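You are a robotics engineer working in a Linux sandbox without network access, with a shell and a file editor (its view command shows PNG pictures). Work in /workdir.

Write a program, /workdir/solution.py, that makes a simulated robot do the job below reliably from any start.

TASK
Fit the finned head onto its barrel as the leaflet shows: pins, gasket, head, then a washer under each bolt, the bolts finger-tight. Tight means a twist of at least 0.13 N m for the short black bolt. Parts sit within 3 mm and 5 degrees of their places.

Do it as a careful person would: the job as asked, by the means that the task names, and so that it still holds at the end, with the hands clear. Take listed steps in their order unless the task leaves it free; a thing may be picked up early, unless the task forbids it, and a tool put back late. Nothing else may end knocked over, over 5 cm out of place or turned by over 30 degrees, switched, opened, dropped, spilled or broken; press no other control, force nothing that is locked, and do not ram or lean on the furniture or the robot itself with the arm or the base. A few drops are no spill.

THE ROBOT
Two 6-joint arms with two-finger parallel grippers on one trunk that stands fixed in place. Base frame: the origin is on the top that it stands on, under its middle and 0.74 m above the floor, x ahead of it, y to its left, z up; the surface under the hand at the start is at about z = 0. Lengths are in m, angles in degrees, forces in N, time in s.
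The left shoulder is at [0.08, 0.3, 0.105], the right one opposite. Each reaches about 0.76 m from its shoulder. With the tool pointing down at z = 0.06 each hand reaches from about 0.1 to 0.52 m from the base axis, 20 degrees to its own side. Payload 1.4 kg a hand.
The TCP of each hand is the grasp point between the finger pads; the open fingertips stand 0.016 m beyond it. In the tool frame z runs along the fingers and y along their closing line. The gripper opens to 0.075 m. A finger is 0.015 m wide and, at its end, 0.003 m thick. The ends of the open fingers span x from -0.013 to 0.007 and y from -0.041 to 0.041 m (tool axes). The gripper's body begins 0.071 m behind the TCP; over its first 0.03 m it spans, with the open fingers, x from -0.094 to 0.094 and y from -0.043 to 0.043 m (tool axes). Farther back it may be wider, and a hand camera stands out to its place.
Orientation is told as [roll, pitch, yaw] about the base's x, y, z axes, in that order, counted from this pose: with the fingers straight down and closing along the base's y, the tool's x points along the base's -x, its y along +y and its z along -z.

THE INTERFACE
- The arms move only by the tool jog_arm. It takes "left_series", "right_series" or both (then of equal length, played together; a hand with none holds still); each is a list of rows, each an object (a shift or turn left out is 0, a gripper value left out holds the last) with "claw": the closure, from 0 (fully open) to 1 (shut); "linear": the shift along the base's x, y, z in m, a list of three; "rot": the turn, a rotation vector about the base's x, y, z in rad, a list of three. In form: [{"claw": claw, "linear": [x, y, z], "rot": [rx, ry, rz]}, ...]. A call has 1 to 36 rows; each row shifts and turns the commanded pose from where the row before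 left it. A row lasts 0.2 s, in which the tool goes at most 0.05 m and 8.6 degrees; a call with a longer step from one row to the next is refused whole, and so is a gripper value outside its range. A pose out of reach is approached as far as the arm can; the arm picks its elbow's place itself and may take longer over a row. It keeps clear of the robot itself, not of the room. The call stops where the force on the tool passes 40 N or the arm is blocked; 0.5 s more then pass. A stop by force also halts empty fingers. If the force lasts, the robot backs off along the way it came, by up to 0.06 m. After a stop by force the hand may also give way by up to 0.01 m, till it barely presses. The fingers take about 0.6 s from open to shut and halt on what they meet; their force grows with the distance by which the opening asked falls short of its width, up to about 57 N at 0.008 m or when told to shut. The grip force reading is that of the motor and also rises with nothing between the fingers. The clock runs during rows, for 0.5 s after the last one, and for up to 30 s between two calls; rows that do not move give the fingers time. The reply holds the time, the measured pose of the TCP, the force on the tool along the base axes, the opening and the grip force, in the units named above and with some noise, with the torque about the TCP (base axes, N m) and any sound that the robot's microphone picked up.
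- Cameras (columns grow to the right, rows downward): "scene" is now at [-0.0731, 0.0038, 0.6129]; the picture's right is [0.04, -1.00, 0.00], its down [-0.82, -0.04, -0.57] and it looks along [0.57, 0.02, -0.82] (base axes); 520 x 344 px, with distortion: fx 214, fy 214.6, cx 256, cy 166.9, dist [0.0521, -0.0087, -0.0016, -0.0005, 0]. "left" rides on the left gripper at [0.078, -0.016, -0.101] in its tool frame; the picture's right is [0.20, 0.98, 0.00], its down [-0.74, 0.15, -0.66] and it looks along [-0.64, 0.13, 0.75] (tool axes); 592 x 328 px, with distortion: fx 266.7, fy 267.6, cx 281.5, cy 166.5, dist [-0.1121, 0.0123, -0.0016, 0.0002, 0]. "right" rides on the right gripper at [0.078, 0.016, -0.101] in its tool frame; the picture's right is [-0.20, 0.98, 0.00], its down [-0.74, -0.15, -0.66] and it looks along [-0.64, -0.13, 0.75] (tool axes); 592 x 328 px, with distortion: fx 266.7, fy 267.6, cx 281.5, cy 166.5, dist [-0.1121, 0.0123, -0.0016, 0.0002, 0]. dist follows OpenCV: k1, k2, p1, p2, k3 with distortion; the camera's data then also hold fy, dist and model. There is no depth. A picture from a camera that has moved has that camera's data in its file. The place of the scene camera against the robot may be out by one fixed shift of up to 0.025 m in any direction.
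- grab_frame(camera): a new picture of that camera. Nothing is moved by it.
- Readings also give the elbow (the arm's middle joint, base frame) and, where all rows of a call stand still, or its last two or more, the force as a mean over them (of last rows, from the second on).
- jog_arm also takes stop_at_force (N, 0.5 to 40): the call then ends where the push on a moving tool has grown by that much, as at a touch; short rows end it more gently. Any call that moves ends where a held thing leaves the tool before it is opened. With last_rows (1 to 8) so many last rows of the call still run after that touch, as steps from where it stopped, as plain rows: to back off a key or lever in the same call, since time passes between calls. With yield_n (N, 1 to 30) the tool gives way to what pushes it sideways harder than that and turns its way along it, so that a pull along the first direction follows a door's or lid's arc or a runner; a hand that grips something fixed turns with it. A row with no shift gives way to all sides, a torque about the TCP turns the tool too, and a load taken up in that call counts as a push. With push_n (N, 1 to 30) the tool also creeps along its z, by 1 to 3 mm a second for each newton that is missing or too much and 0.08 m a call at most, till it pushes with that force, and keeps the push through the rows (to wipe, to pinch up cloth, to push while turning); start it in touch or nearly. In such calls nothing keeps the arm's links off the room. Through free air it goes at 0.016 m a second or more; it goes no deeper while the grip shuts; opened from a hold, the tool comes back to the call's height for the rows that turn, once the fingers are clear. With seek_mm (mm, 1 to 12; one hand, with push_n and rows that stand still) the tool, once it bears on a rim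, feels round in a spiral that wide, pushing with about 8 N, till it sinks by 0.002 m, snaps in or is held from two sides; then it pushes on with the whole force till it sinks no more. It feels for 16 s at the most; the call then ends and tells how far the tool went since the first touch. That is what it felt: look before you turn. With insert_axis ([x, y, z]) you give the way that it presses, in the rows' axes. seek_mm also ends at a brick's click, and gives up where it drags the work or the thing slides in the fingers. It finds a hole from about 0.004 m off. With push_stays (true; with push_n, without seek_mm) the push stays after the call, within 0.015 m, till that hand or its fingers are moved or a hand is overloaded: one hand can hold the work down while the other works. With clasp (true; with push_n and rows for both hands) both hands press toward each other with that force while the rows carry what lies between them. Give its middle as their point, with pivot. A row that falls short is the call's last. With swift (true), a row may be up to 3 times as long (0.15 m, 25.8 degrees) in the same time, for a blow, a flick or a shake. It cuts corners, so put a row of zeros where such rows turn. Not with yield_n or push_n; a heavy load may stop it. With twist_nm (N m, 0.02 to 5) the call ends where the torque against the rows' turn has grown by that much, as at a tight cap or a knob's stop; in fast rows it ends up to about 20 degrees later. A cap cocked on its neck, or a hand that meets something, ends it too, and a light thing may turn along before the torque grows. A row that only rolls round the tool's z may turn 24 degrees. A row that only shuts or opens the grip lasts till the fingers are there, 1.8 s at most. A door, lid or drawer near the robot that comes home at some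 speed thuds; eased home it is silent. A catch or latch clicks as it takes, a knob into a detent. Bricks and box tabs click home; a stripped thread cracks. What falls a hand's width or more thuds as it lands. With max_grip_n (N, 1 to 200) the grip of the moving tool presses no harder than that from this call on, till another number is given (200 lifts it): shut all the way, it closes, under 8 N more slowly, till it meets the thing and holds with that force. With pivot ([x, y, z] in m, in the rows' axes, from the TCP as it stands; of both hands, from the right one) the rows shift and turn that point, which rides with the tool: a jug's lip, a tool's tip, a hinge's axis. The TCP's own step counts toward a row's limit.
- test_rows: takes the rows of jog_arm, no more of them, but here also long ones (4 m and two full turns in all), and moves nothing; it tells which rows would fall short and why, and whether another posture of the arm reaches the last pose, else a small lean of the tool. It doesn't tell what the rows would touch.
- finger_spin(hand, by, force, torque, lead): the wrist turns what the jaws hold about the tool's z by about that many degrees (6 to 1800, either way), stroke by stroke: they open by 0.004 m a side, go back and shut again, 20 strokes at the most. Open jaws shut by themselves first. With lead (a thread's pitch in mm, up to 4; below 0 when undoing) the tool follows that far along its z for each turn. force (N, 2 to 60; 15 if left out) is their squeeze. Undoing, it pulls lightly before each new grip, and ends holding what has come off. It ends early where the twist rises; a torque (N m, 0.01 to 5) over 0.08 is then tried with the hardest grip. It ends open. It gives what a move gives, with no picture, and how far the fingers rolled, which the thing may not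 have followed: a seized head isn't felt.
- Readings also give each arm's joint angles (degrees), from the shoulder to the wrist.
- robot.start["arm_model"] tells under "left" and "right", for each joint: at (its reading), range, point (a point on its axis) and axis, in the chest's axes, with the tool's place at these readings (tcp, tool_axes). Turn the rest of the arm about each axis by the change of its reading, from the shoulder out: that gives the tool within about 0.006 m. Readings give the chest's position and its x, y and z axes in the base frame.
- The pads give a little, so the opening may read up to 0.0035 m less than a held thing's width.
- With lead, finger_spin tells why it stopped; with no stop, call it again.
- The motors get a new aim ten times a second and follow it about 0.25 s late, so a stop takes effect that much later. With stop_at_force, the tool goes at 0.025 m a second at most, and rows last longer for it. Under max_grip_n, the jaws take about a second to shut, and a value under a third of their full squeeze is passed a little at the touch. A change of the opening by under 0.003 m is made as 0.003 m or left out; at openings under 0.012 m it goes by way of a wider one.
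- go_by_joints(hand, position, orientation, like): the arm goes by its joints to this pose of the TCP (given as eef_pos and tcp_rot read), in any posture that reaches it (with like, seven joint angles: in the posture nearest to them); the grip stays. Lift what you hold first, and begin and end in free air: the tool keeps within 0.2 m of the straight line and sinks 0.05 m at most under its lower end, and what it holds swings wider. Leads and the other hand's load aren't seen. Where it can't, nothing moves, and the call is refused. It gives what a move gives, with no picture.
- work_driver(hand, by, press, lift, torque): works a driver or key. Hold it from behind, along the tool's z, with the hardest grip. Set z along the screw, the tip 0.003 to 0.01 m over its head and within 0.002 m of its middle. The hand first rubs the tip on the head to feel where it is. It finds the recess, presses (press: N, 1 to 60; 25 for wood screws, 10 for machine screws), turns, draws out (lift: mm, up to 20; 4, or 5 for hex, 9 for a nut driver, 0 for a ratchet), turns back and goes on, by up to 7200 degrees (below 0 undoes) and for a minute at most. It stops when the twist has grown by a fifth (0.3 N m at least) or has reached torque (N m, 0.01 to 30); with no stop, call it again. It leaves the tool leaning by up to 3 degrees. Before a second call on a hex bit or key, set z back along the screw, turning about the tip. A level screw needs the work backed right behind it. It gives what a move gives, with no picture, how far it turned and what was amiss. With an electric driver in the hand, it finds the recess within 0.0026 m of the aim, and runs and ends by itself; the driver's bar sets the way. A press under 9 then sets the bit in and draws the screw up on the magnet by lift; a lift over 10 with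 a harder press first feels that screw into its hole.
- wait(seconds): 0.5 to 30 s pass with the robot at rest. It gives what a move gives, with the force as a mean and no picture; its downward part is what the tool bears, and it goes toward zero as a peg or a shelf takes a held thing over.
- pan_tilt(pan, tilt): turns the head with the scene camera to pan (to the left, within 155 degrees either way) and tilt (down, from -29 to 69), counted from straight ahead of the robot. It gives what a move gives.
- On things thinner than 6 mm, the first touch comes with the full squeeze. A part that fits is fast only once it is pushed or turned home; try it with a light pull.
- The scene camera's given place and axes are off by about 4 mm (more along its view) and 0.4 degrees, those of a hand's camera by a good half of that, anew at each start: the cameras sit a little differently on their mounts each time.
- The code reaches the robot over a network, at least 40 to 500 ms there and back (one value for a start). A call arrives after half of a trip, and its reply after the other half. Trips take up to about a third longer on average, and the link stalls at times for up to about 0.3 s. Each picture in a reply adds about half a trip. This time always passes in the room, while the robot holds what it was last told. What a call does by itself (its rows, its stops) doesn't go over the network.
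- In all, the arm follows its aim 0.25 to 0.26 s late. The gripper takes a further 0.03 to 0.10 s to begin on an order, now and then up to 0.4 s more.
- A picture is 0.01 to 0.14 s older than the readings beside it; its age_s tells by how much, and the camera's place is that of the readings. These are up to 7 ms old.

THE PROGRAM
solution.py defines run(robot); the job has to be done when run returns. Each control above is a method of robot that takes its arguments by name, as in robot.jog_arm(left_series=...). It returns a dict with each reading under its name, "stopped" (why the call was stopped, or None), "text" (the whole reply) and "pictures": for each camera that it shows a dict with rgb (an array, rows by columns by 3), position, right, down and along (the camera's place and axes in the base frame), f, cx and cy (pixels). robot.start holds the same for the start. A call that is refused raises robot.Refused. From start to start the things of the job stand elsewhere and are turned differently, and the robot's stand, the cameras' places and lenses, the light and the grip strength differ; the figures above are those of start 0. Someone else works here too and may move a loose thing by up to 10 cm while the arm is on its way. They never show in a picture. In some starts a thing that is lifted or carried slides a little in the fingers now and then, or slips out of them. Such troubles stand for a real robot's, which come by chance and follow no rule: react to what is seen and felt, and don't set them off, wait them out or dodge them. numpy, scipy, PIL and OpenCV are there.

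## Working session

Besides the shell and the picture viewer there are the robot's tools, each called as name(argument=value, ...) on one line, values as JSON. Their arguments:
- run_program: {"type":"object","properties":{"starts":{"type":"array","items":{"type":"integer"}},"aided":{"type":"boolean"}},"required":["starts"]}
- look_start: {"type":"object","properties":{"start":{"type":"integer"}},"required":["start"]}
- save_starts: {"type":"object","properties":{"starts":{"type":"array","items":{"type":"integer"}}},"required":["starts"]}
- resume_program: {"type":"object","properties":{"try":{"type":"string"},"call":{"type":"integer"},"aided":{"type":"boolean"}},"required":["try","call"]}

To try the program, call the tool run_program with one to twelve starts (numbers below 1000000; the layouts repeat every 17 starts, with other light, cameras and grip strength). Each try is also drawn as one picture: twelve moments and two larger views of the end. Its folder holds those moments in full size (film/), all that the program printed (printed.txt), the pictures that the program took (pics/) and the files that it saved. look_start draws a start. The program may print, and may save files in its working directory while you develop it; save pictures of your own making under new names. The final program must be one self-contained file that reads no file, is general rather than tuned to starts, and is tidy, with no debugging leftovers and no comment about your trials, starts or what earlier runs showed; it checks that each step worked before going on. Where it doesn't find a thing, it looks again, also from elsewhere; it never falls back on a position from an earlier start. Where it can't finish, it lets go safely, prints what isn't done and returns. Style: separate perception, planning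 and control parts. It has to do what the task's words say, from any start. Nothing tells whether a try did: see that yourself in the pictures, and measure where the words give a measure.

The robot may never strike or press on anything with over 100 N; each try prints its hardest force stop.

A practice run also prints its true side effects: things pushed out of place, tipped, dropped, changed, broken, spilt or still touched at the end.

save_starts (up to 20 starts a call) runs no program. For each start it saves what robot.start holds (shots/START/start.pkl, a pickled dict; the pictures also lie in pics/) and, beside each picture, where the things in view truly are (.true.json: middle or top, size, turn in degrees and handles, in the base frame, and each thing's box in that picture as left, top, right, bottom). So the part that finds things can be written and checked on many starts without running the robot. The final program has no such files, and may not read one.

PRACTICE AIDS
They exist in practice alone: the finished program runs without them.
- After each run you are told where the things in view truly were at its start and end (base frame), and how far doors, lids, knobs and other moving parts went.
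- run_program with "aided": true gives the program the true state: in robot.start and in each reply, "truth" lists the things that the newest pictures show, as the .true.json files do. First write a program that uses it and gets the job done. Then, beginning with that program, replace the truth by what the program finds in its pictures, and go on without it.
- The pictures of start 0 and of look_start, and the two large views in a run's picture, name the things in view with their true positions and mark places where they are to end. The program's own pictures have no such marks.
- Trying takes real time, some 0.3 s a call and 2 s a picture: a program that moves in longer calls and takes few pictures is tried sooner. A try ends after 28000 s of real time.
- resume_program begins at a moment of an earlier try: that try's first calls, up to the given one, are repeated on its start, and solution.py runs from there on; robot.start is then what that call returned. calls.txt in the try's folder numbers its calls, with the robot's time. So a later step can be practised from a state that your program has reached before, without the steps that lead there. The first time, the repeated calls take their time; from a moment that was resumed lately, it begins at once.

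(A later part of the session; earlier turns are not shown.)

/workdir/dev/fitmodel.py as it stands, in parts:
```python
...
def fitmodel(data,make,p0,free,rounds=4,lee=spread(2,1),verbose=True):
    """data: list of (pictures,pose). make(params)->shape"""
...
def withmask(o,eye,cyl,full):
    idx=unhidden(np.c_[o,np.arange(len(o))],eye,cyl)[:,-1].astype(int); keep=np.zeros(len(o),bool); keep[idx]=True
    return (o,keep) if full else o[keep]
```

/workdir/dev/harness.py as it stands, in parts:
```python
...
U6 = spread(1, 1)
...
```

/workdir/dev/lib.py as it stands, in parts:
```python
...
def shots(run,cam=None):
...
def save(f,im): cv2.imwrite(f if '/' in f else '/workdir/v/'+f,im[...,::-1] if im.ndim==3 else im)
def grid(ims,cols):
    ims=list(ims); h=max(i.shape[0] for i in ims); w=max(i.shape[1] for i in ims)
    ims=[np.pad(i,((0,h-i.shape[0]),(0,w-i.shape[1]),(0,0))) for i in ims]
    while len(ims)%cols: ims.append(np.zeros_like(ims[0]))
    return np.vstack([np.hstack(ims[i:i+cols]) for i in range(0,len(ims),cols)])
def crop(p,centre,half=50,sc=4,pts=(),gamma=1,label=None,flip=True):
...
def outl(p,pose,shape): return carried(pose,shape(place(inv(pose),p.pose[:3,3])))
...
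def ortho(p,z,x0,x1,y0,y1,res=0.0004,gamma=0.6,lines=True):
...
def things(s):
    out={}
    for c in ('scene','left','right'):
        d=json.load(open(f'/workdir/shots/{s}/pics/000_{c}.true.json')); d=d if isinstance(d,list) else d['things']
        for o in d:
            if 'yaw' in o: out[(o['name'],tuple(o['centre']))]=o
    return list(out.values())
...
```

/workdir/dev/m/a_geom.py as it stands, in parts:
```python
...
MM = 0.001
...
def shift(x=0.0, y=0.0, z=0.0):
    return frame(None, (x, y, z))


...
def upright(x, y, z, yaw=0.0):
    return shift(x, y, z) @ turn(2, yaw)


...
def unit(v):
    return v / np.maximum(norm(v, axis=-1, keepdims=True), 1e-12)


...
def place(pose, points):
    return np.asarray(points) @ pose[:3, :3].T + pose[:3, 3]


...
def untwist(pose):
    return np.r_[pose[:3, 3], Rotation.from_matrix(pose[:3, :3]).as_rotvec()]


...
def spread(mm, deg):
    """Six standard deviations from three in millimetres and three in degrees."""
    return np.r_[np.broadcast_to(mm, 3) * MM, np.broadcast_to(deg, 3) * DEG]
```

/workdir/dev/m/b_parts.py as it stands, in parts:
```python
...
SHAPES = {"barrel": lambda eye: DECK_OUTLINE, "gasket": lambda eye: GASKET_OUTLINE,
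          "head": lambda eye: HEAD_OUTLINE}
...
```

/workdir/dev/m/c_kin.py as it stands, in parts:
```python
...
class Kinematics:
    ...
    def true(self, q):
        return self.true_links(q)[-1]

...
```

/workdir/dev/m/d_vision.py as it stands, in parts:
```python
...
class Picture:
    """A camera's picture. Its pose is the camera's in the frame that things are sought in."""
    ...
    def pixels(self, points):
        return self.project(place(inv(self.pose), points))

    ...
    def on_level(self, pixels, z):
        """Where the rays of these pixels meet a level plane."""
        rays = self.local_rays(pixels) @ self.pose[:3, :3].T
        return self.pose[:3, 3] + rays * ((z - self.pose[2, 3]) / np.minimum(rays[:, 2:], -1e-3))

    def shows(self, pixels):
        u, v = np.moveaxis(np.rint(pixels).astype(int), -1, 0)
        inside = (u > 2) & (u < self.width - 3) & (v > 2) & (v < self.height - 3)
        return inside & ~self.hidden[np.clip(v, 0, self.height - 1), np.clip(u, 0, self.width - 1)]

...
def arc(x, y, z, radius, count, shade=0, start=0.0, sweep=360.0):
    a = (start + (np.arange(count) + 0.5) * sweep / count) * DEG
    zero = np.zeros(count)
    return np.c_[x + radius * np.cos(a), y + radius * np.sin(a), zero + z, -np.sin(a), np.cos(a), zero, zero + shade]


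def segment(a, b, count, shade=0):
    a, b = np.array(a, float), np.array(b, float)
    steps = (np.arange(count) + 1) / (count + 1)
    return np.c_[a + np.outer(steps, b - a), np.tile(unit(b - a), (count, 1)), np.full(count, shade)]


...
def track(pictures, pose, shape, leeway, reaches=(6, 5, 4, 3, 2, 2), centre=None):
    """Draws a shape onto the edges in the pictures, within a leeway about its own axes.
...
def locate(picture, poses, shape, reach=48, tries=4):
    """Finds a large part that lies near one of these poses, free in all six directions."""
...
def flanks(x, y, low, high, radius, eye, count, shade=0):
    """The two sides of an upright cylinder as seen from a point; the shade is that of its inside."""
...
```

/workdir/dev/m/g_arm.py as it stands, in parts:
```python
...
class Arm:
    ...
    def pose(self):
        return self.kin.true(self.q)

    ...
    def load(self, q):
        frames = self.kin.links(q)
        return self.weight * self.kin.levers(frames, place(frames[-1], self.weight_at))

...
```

View /workdir/v/a.png

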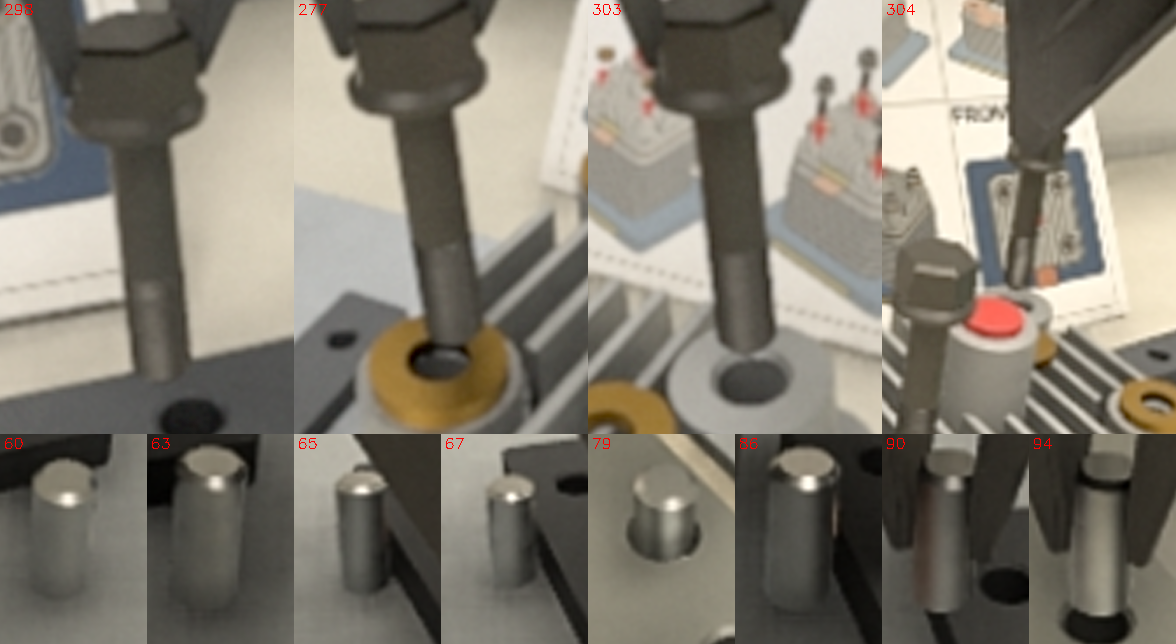

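```bash
cd /workdir/dev; rm -f ../v/a.png; cat > fm2.py <<'EOF'
exec(open('fitmodel.py').read())
def mkbolt(p,full=False):
    q={k:v*MM for k,v in p.items()}
    cyl=[(0,0,q['t0'],q['f0'],q['sr']),(0,0,q['f0'],q['f1'],q['fr']),(0,0,q['f1'],0.058,0.0088)]
    def shape(eye):
        o=np.vstack([flanks(0,0,q['t0'],q['f0'],q['sr'],eye,20),flanks(0,0,q['f0'],q['f1'],q['fr'],eye,2),arc(0,0,q['t0'],q['sr'],16),arc(0,0,q['f0'],q['fr'],30),arc(0,0,q['f1'],q['fr'],30)])
        return withmask(o,eye,cyl,full)
    return shape
def mkwasher(p,full=False):
    q={k:v*MM for k,v in p.items()}
    o=np.vstack([arc(0,0,q['z1'],q['r1'],30),arc(0,0,q['z0'],q['r0'],30),arc(0,0,q['z1'],q['ri'],20)])
    return lambda eye: withmask(o,eye,[(0,0,q['z0'],q['z1'],q['r0'])],full)
def mkpin(p,full=False):
    q={k:v*MM for k,v in p.items()}
    def shape(eye):
        o=np.vstack([flanks(0,0,q['z0'],q['z1'],q['r'],eye,12),arc(0,0,q['z0'],q['r'],16),arc(0,0,q['z1'],q['r'],16),arc(0,0,q['z2'],q['rt'],16)])
        return withmask(o,eye,[(0,0,q['z0'],q['z1'],q['r'])],full)
    return shape
def collect(runs,name,half,make,p0,thr):
    data=[]
    for run in runs:
        for p in shots(run):
            if not hasattr(p,'kin') or not p.truth: continue
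            for o in p.truth:
                if o['name']==name and o.get('tilt',90)<4:
                    P=shift(*o['centre'])@shift(0,0,-half)
                    if norm(P[:3,3]-p.pose[:3,3])>.22: continue
                    f=track([p],P,make(p0),spread(1.5,1.5),(4,3,2,2))
                    if f.score>thr and f.shown>.7: data.append(([p],f.pose))
    print(name,len(data)); return data[:60]
if __name__=='__main__':
    b0=dict(sr=5,t0=0.7,f0=42,f1=44.5,fr=10.5); db=collect(['018','015'],'short black bolt',.029,mkbolt,b0,.3); b=fitmodel(db,mkbolt,b0,list(b0),6,spread(1,1))
    w0=dict(z1=4,r1=11.5,z0=0.3,r0=11.5,ri=5.3); dw=collect(['018','015','016'],'thick washer',.002,mkwasher,w0,.5); w=fitmodel(dw,mkwasher,w0,['r1','z0','r0','ri'],6,spread(1,1))
    p0=dict(z0=.8,z1=23,r=5,z2=24,rt=4); dp=collect(['013','009_start6','009_start2'],'locating pin',.012,mkpin,p0,.3); p=fitmodel(dp,mkpin,p0,['z0','z1','r','rt'],6,spread(1,1))
    ims=[]
    for d,mk,pp,h,zz in ((db,mkbolt,b,56,.029),(dw,mkwasher,w,28,.002),(dp,mkpin,p,28,.012)):
        for pics,P in d[::max(1,len(d)//4)][:4]:
            f=track(pics,P,mk(pp),spread(1,1),(3,2)); ims.append(crop(pics[0],place(f.pose,(0,0,zz)),(h*.85,h),168/h,[outl(pics[0],f.pose,mk(pp))],gamma=.7,label='%.2f'%f.score))
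    save('a.png',grid(ims,4))
EOF
python3 fm2.py | sed 's/np.float64//g'
```

```text
short black bolt 22
score 0.552 {'sr': (4.77), 't0': (0.67), 'f0': (42.2), 'f1': (44.61), 'fr': (10.38)}
score 0.566 {'sr': (4.75), 't0': (0.55), 'f0': (42.63), 'f1': (44.49), 'fr': (10.29)}
thick washer 85
score 0.887 {'r1': (11.5), 'z0': (0.55), 'r0': (11.35), 'ri': (5.19)}
score 0.903 {'r1': (11.51), 'z0': (0.59), 'r0': (11.34), 'ri': (5.2)}
locating pin 19
score 0.657 {'z0': (1.02), 'z1': (22.8), 'r': (5.02), 'rt': (3.89)}
score 0.666 {'z0': (1.09), 'z1': (22.77), 'r': (5.02), 'rt': (3.82)}
```

View /workdir/v/a.png

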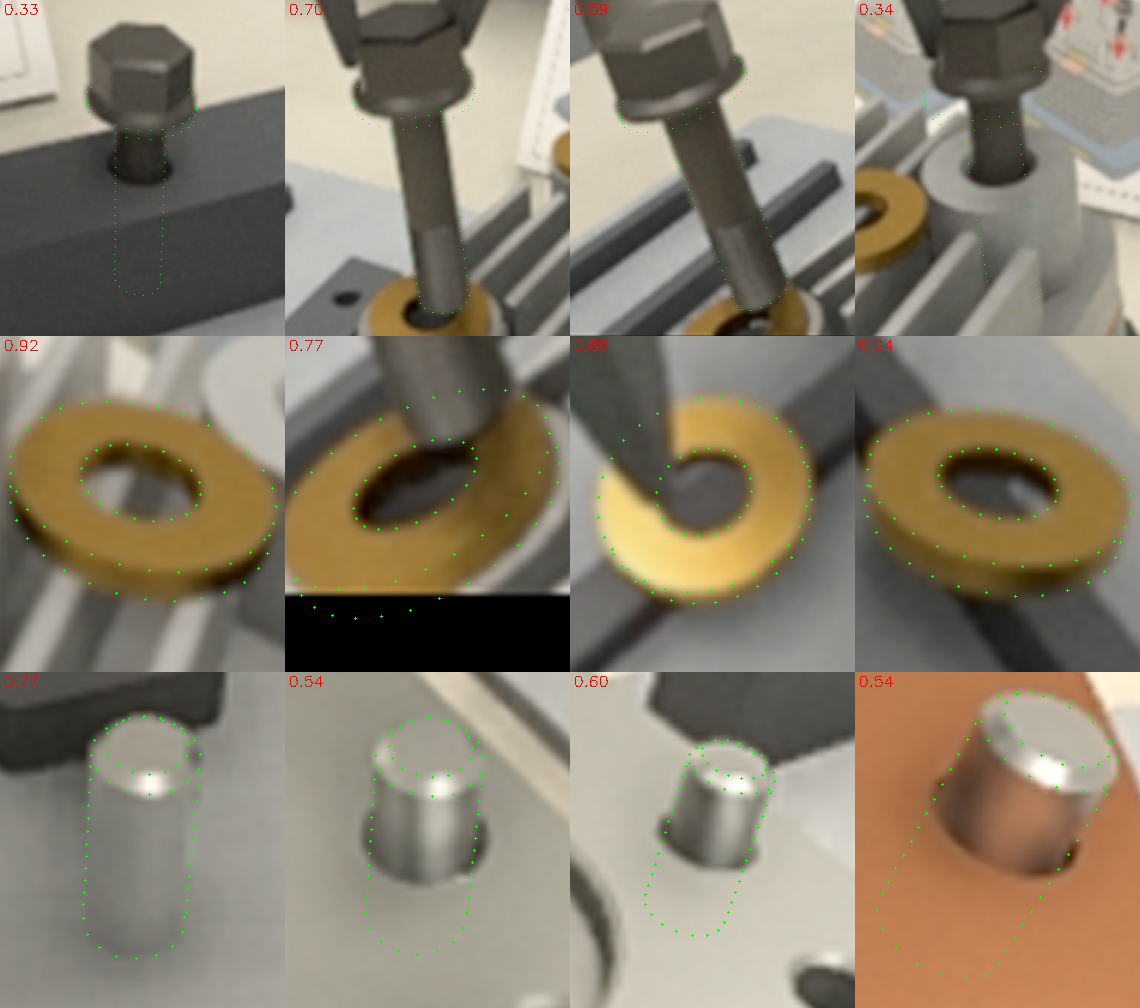

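```bash
cd /workdir/dev; rm -f ../v/a.png; python3 - <<'EOF' | sed 's/np.float64//g'
exec(open('fm2.py').read().split("if __name__")[0])
b0=dict(sr=4.8,t0=0.7,f0=44,f1=46,fr=10.5); db=collect(['018','017'],'short black bolt',.029,mkbolt,b0,.55); b=fitmodel(db,mkbolt,b0,list(b0),8,spread(1,1))
N={}
for s in range(17):
    for c in ('scene',):
        d=json.load(open(f'/workdir/shots/{s}/pics/000_{c}.true.json')); d=d if isinstance(d,list) else d['things']
        for o in d:
            if not any(k in o['name'] for k in ('bolt','washer','locating','gasket','finned','leaflet')): N.setdefault(o['name'],[]).append((s,*np.round(o.get('centre',o.get('top',[0,0]))[:2],2)))
for k,v in N.items(): print(k,len(v),[(a,float(b),float(c)) for a,b,c in v][:9])
ims=[cv2.imread(f'/workdir/shots/{s}/pics/000_scene.png')[...,::-1] for s in (1,3,4,7,9,12,13,14,16)]
print([i.shape for i in ims]); save('a.png',grid([cv2.resize(i,(420,278),interpolation=cv2.INTER_AREA) for i in ims],3))
EOF
```

```text
short black bolt 14
score 0.722 {'sr': (4.72), 't0': (0.9), 'f0': (44.43), 'f1': (46.06), 'fr': (10.29)}
score 0.793 {'sr': (4.73), 't0': (1.23), 'f0': (45.31), 'f1': (46.22), 'fr': (10.35)}
white wiping cloth 4 [(9, 0.2, -0.62), (10, 0.25, -0.62), (11, 0.25, -0.67), (16, 0.3, -0.62)]
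[(344, 520, 3), (344, 520, 3), (344, 520, 3), (344, 520, 3), (344, 520, 3), (344, 520, 3), (344, 520, 3), (344, 520, 3), (344, 520, 3)]
```

View /workdir/v/a.png

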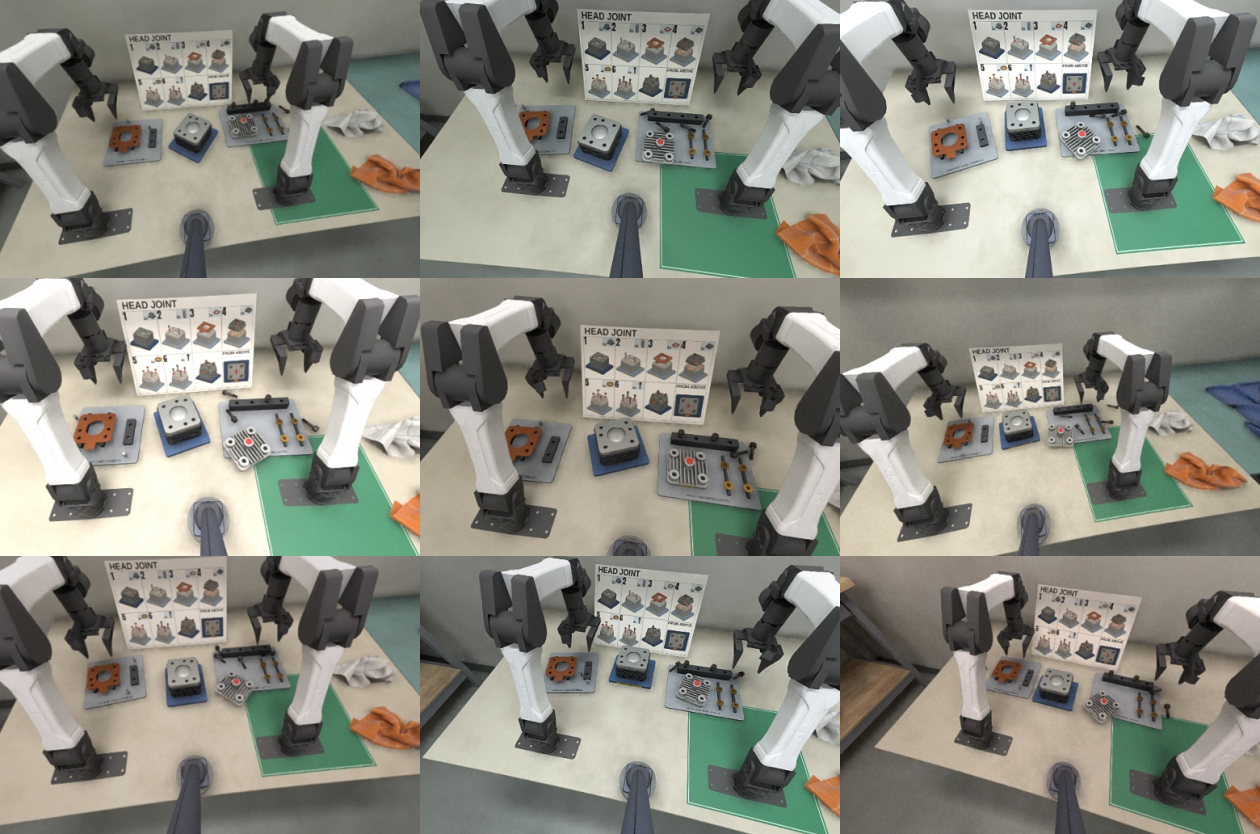

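```bash
cd /workdir/dev; rm -f ../v/a.png; python3 - <<'EOF'
exec(open('lib.py').read())
S=shots('009_start6')+shots('013')+shots('014')+shots('015')
G=upright(.371,.244,0,-81); BB=upright(.368,-.241,0,-90); Lf=upright(.625,-.025,0,-91)
def best(P,pts,n0=0,cam=None):
    c=[(p.shows(p.pixels(place(P,pts))).mean()+0.3*unit(p.pose[:3,3]-P[:3,3])[2],p) for p in S if hasattr(p,'kin') and p.n>n0]
    return sorted(c,key=lambda c:-c[0])
g=np.array([(x,y,.008) for x in np.linspace(-.1,.1,7) for y in np.linspace(-.1,.1,7)])
import copy
ims=[]
def loc(p,P): q=copy.copy(p); q.pose=inv(P)@p.pose; return q
b=best(G,g,20); print([(round(s,2),p.n) for s,p in b[:4]])
for z in (.008,.022): ims.append(ortho(loc(b[0][1],G),z,-.12,.12,-.12,.12,.00055,.8))
b=best(G,g,118); print([(round(s,2),p.n) for s,p in b[:4]]); ims.append(ortho(loc(b[0][1],G),.022,-.12,.12,-.12,.12,.00055,.8))
save('a.png',np.hstack(ims))
EOF
```

```text
[(np.float64(1.13), 160), (np.float64(1.1), 43), (np.float64(1.04), 162), (np.float64(1.03), 111)]
[(np.float64(1.13), 160), (np.float64(1.04), 162), (np.float64(1.03), 179), (np.float64(1.02), 123)]
```

View /workdir/v/a.png

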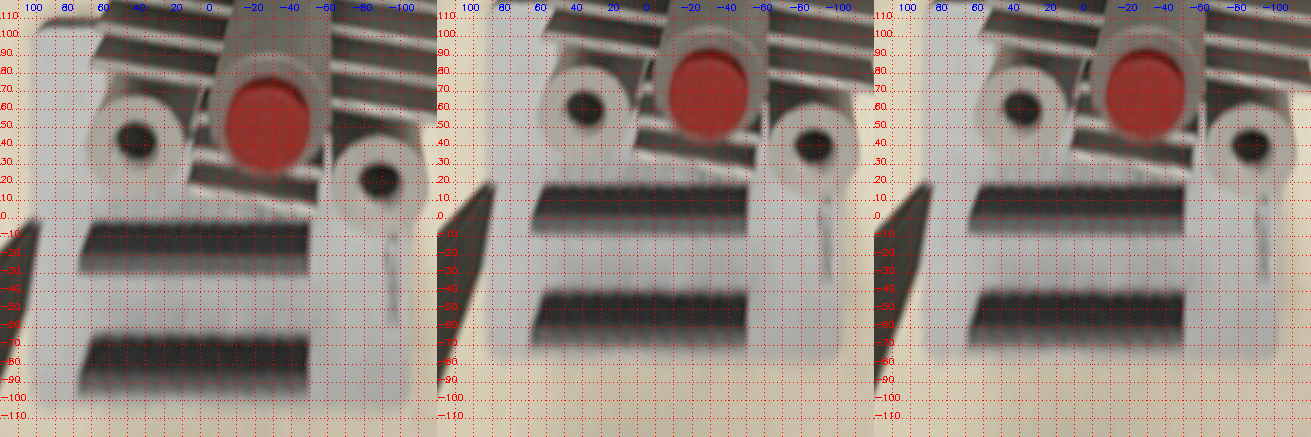

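```bash
cd /workdir/dev; rm -f ../v/a.png; cat >> lib.py <<'EOF'
def start(s):
    d=pickle.load(open(f'/workdir/shots/{s}/start.pkl','rb')); p=Picture(d['pictures']['scene']); p.cam='scene'; p.truth=things(s); p.n=s; return p
def one(truth,n): return [o for o in truth if o['name']==n and 'yaw' in o]
EOF
python3 - <<'EOF' | sed 's/np.float64//g'
exec(open('fitmodel.py').read())
def mk(p,full=False):
    q={k:v*MM for k,v in p.items()}
    c=[(-q['w'],q['y0'],q['z0']),(q['w'],q['y0'],q['z0']),(q['w'],q['y1'],q['z1']),(-q['w'],q['y1'],q['z1'])]
    o=np.vstack([segment(a,b,30) for a,b in zip(c,c[1:]+c[:1])])
    return lambda eye: withmask(o,eye,[],full)
p0=dict(w=210,y0=-97,z0=2,y1=30,z1=265); data=[]; ims=[]
for s in range(17):
    p=start(s); T=p.truth
    b=one(T,'finned cylinder barrel')[0]; B=upright(*b['centre'][:2],.09,b['yaw'])
    # camera shift from the truth boxes is unknown: use barrel
    f=locate(p,[B],SHAPES['barrel'],16); ray=p.pixels(f.pose[:3,3]); d=p.on_level(ray,.09)[0]-B[:3,3]; p.pose=shift(*-d)@p.pose
    o=one(T,'leaflet')[0]; P=upright(*o['centre'][:2],0,o['yaw']); f2=track([p],P,mk(p0),spread(8,.5)); data.append(([p],P))
    print(s,'%.2f'%f.score,d*1e3,'%.2f'%f2.score,untwist(inv(P)@f2.pose)/U6)
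    if s in (0,4,9,12): ims.append(crop(p,P[:3,3]+(-.03,0,.12),(100,70),3,[outl(p,f2.pose,mk(p0))]))
fitmodel(data,mk,p0,['w','y0','y1','z1'],8,spread(4,.3))
save('a.png',grid(ims,2))
EOF
```

```text
0 0.92 [ 21.33 -12.6   -0.  ] 0.57 [ 5.8   9.25 -0.62  0.13 -0.24  0.03]
1 0.97 [ 1.38  7.86 -0.  ] 0.75 [-0.51 -0.21  7.93 -0.27  0.13 -0.08]
2 0.95 [ 5.03 11.88 -0.  ] 0.67 [-1.13  5.25 -0.71 -0.59 -0.18  0.11]
3 0.98 [-7.44 10.14 -0.  ] 0.72 [ 2.35  1.37  4.62 -0.43  0.02 -0.1 ]
4 0.94 [-7.44  1.51 -0.  ] 0.73 [ 2.74  0.32  5.25 -0.42  0.26 -0.28]
5 0.99 [ 2.46 -6.1  -0.  ] 1.00 [ 1.62 -2.99  9.94 -0.15 -0.06  0.03]
6 0.94 [ 5.77 -8.71 -0.  ] 0.75 [-0.58  1.5   6.08 -0.3  -0.01 -0.06]
7 0.95 [  2.26 -10.55  -0.  ] 0.67 [-0.04  3.87 -0.31 -0.52  0.22 -0.24]
8 0.96 [ 5.46 17.03 -0.  ] 0.71 [  4.8   18.44 -12.44   0.15  -0.24   0.15]
9 0.94 [10.99 16.38 -0.  ] 0.59 [ 2.21  1.21  3.22 -0.19  0.23 -0.15]
10 0.86 [14.03 -1.84 -0.  ] 0.77 [ 1.7  -0.12  4.37 -0.36  0.06 -0.11]
11 0.96 [23.26  4.73 -0.  ] 0.62 [ -5.48  12.64 -11.22  -0.02   0.44  -0.32]
12 0.92 [17.97 12.38 -0.  ] 0.74 [ 0.45  1.67  4.2  -0.46 -0.09 -0.01]
13 0.94 [11.06 18.81 -0.  ] 0.72 [-0.71  1.16  4.94 -0.26 -0.06  0.15]
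14 0.96 [18.52  6.06 -0.  ] 0.61 [ 1.81  2.52  4.51 -0.36  0.04 -0.16]
15 0.94 [-3.94 -2.69 -0.  ] 0.68 [ 0.04  0.53  3.85 -0.27  0.27 -0.25]
16 0.97 [19.52 -6.4  -0.  ] 0.77 [ 3.82 -0.93  8.23 -0.33 -0.05  0.07]
score 0.707 {'w': (211.02), 'y0': (-96.86), 'y1': (33.75), 'z1': (264.35)}
score 0.780 {'w': (213.8), 'y0': (-93.78), 'y1': (51.53), 'z1': (259.71)}
```

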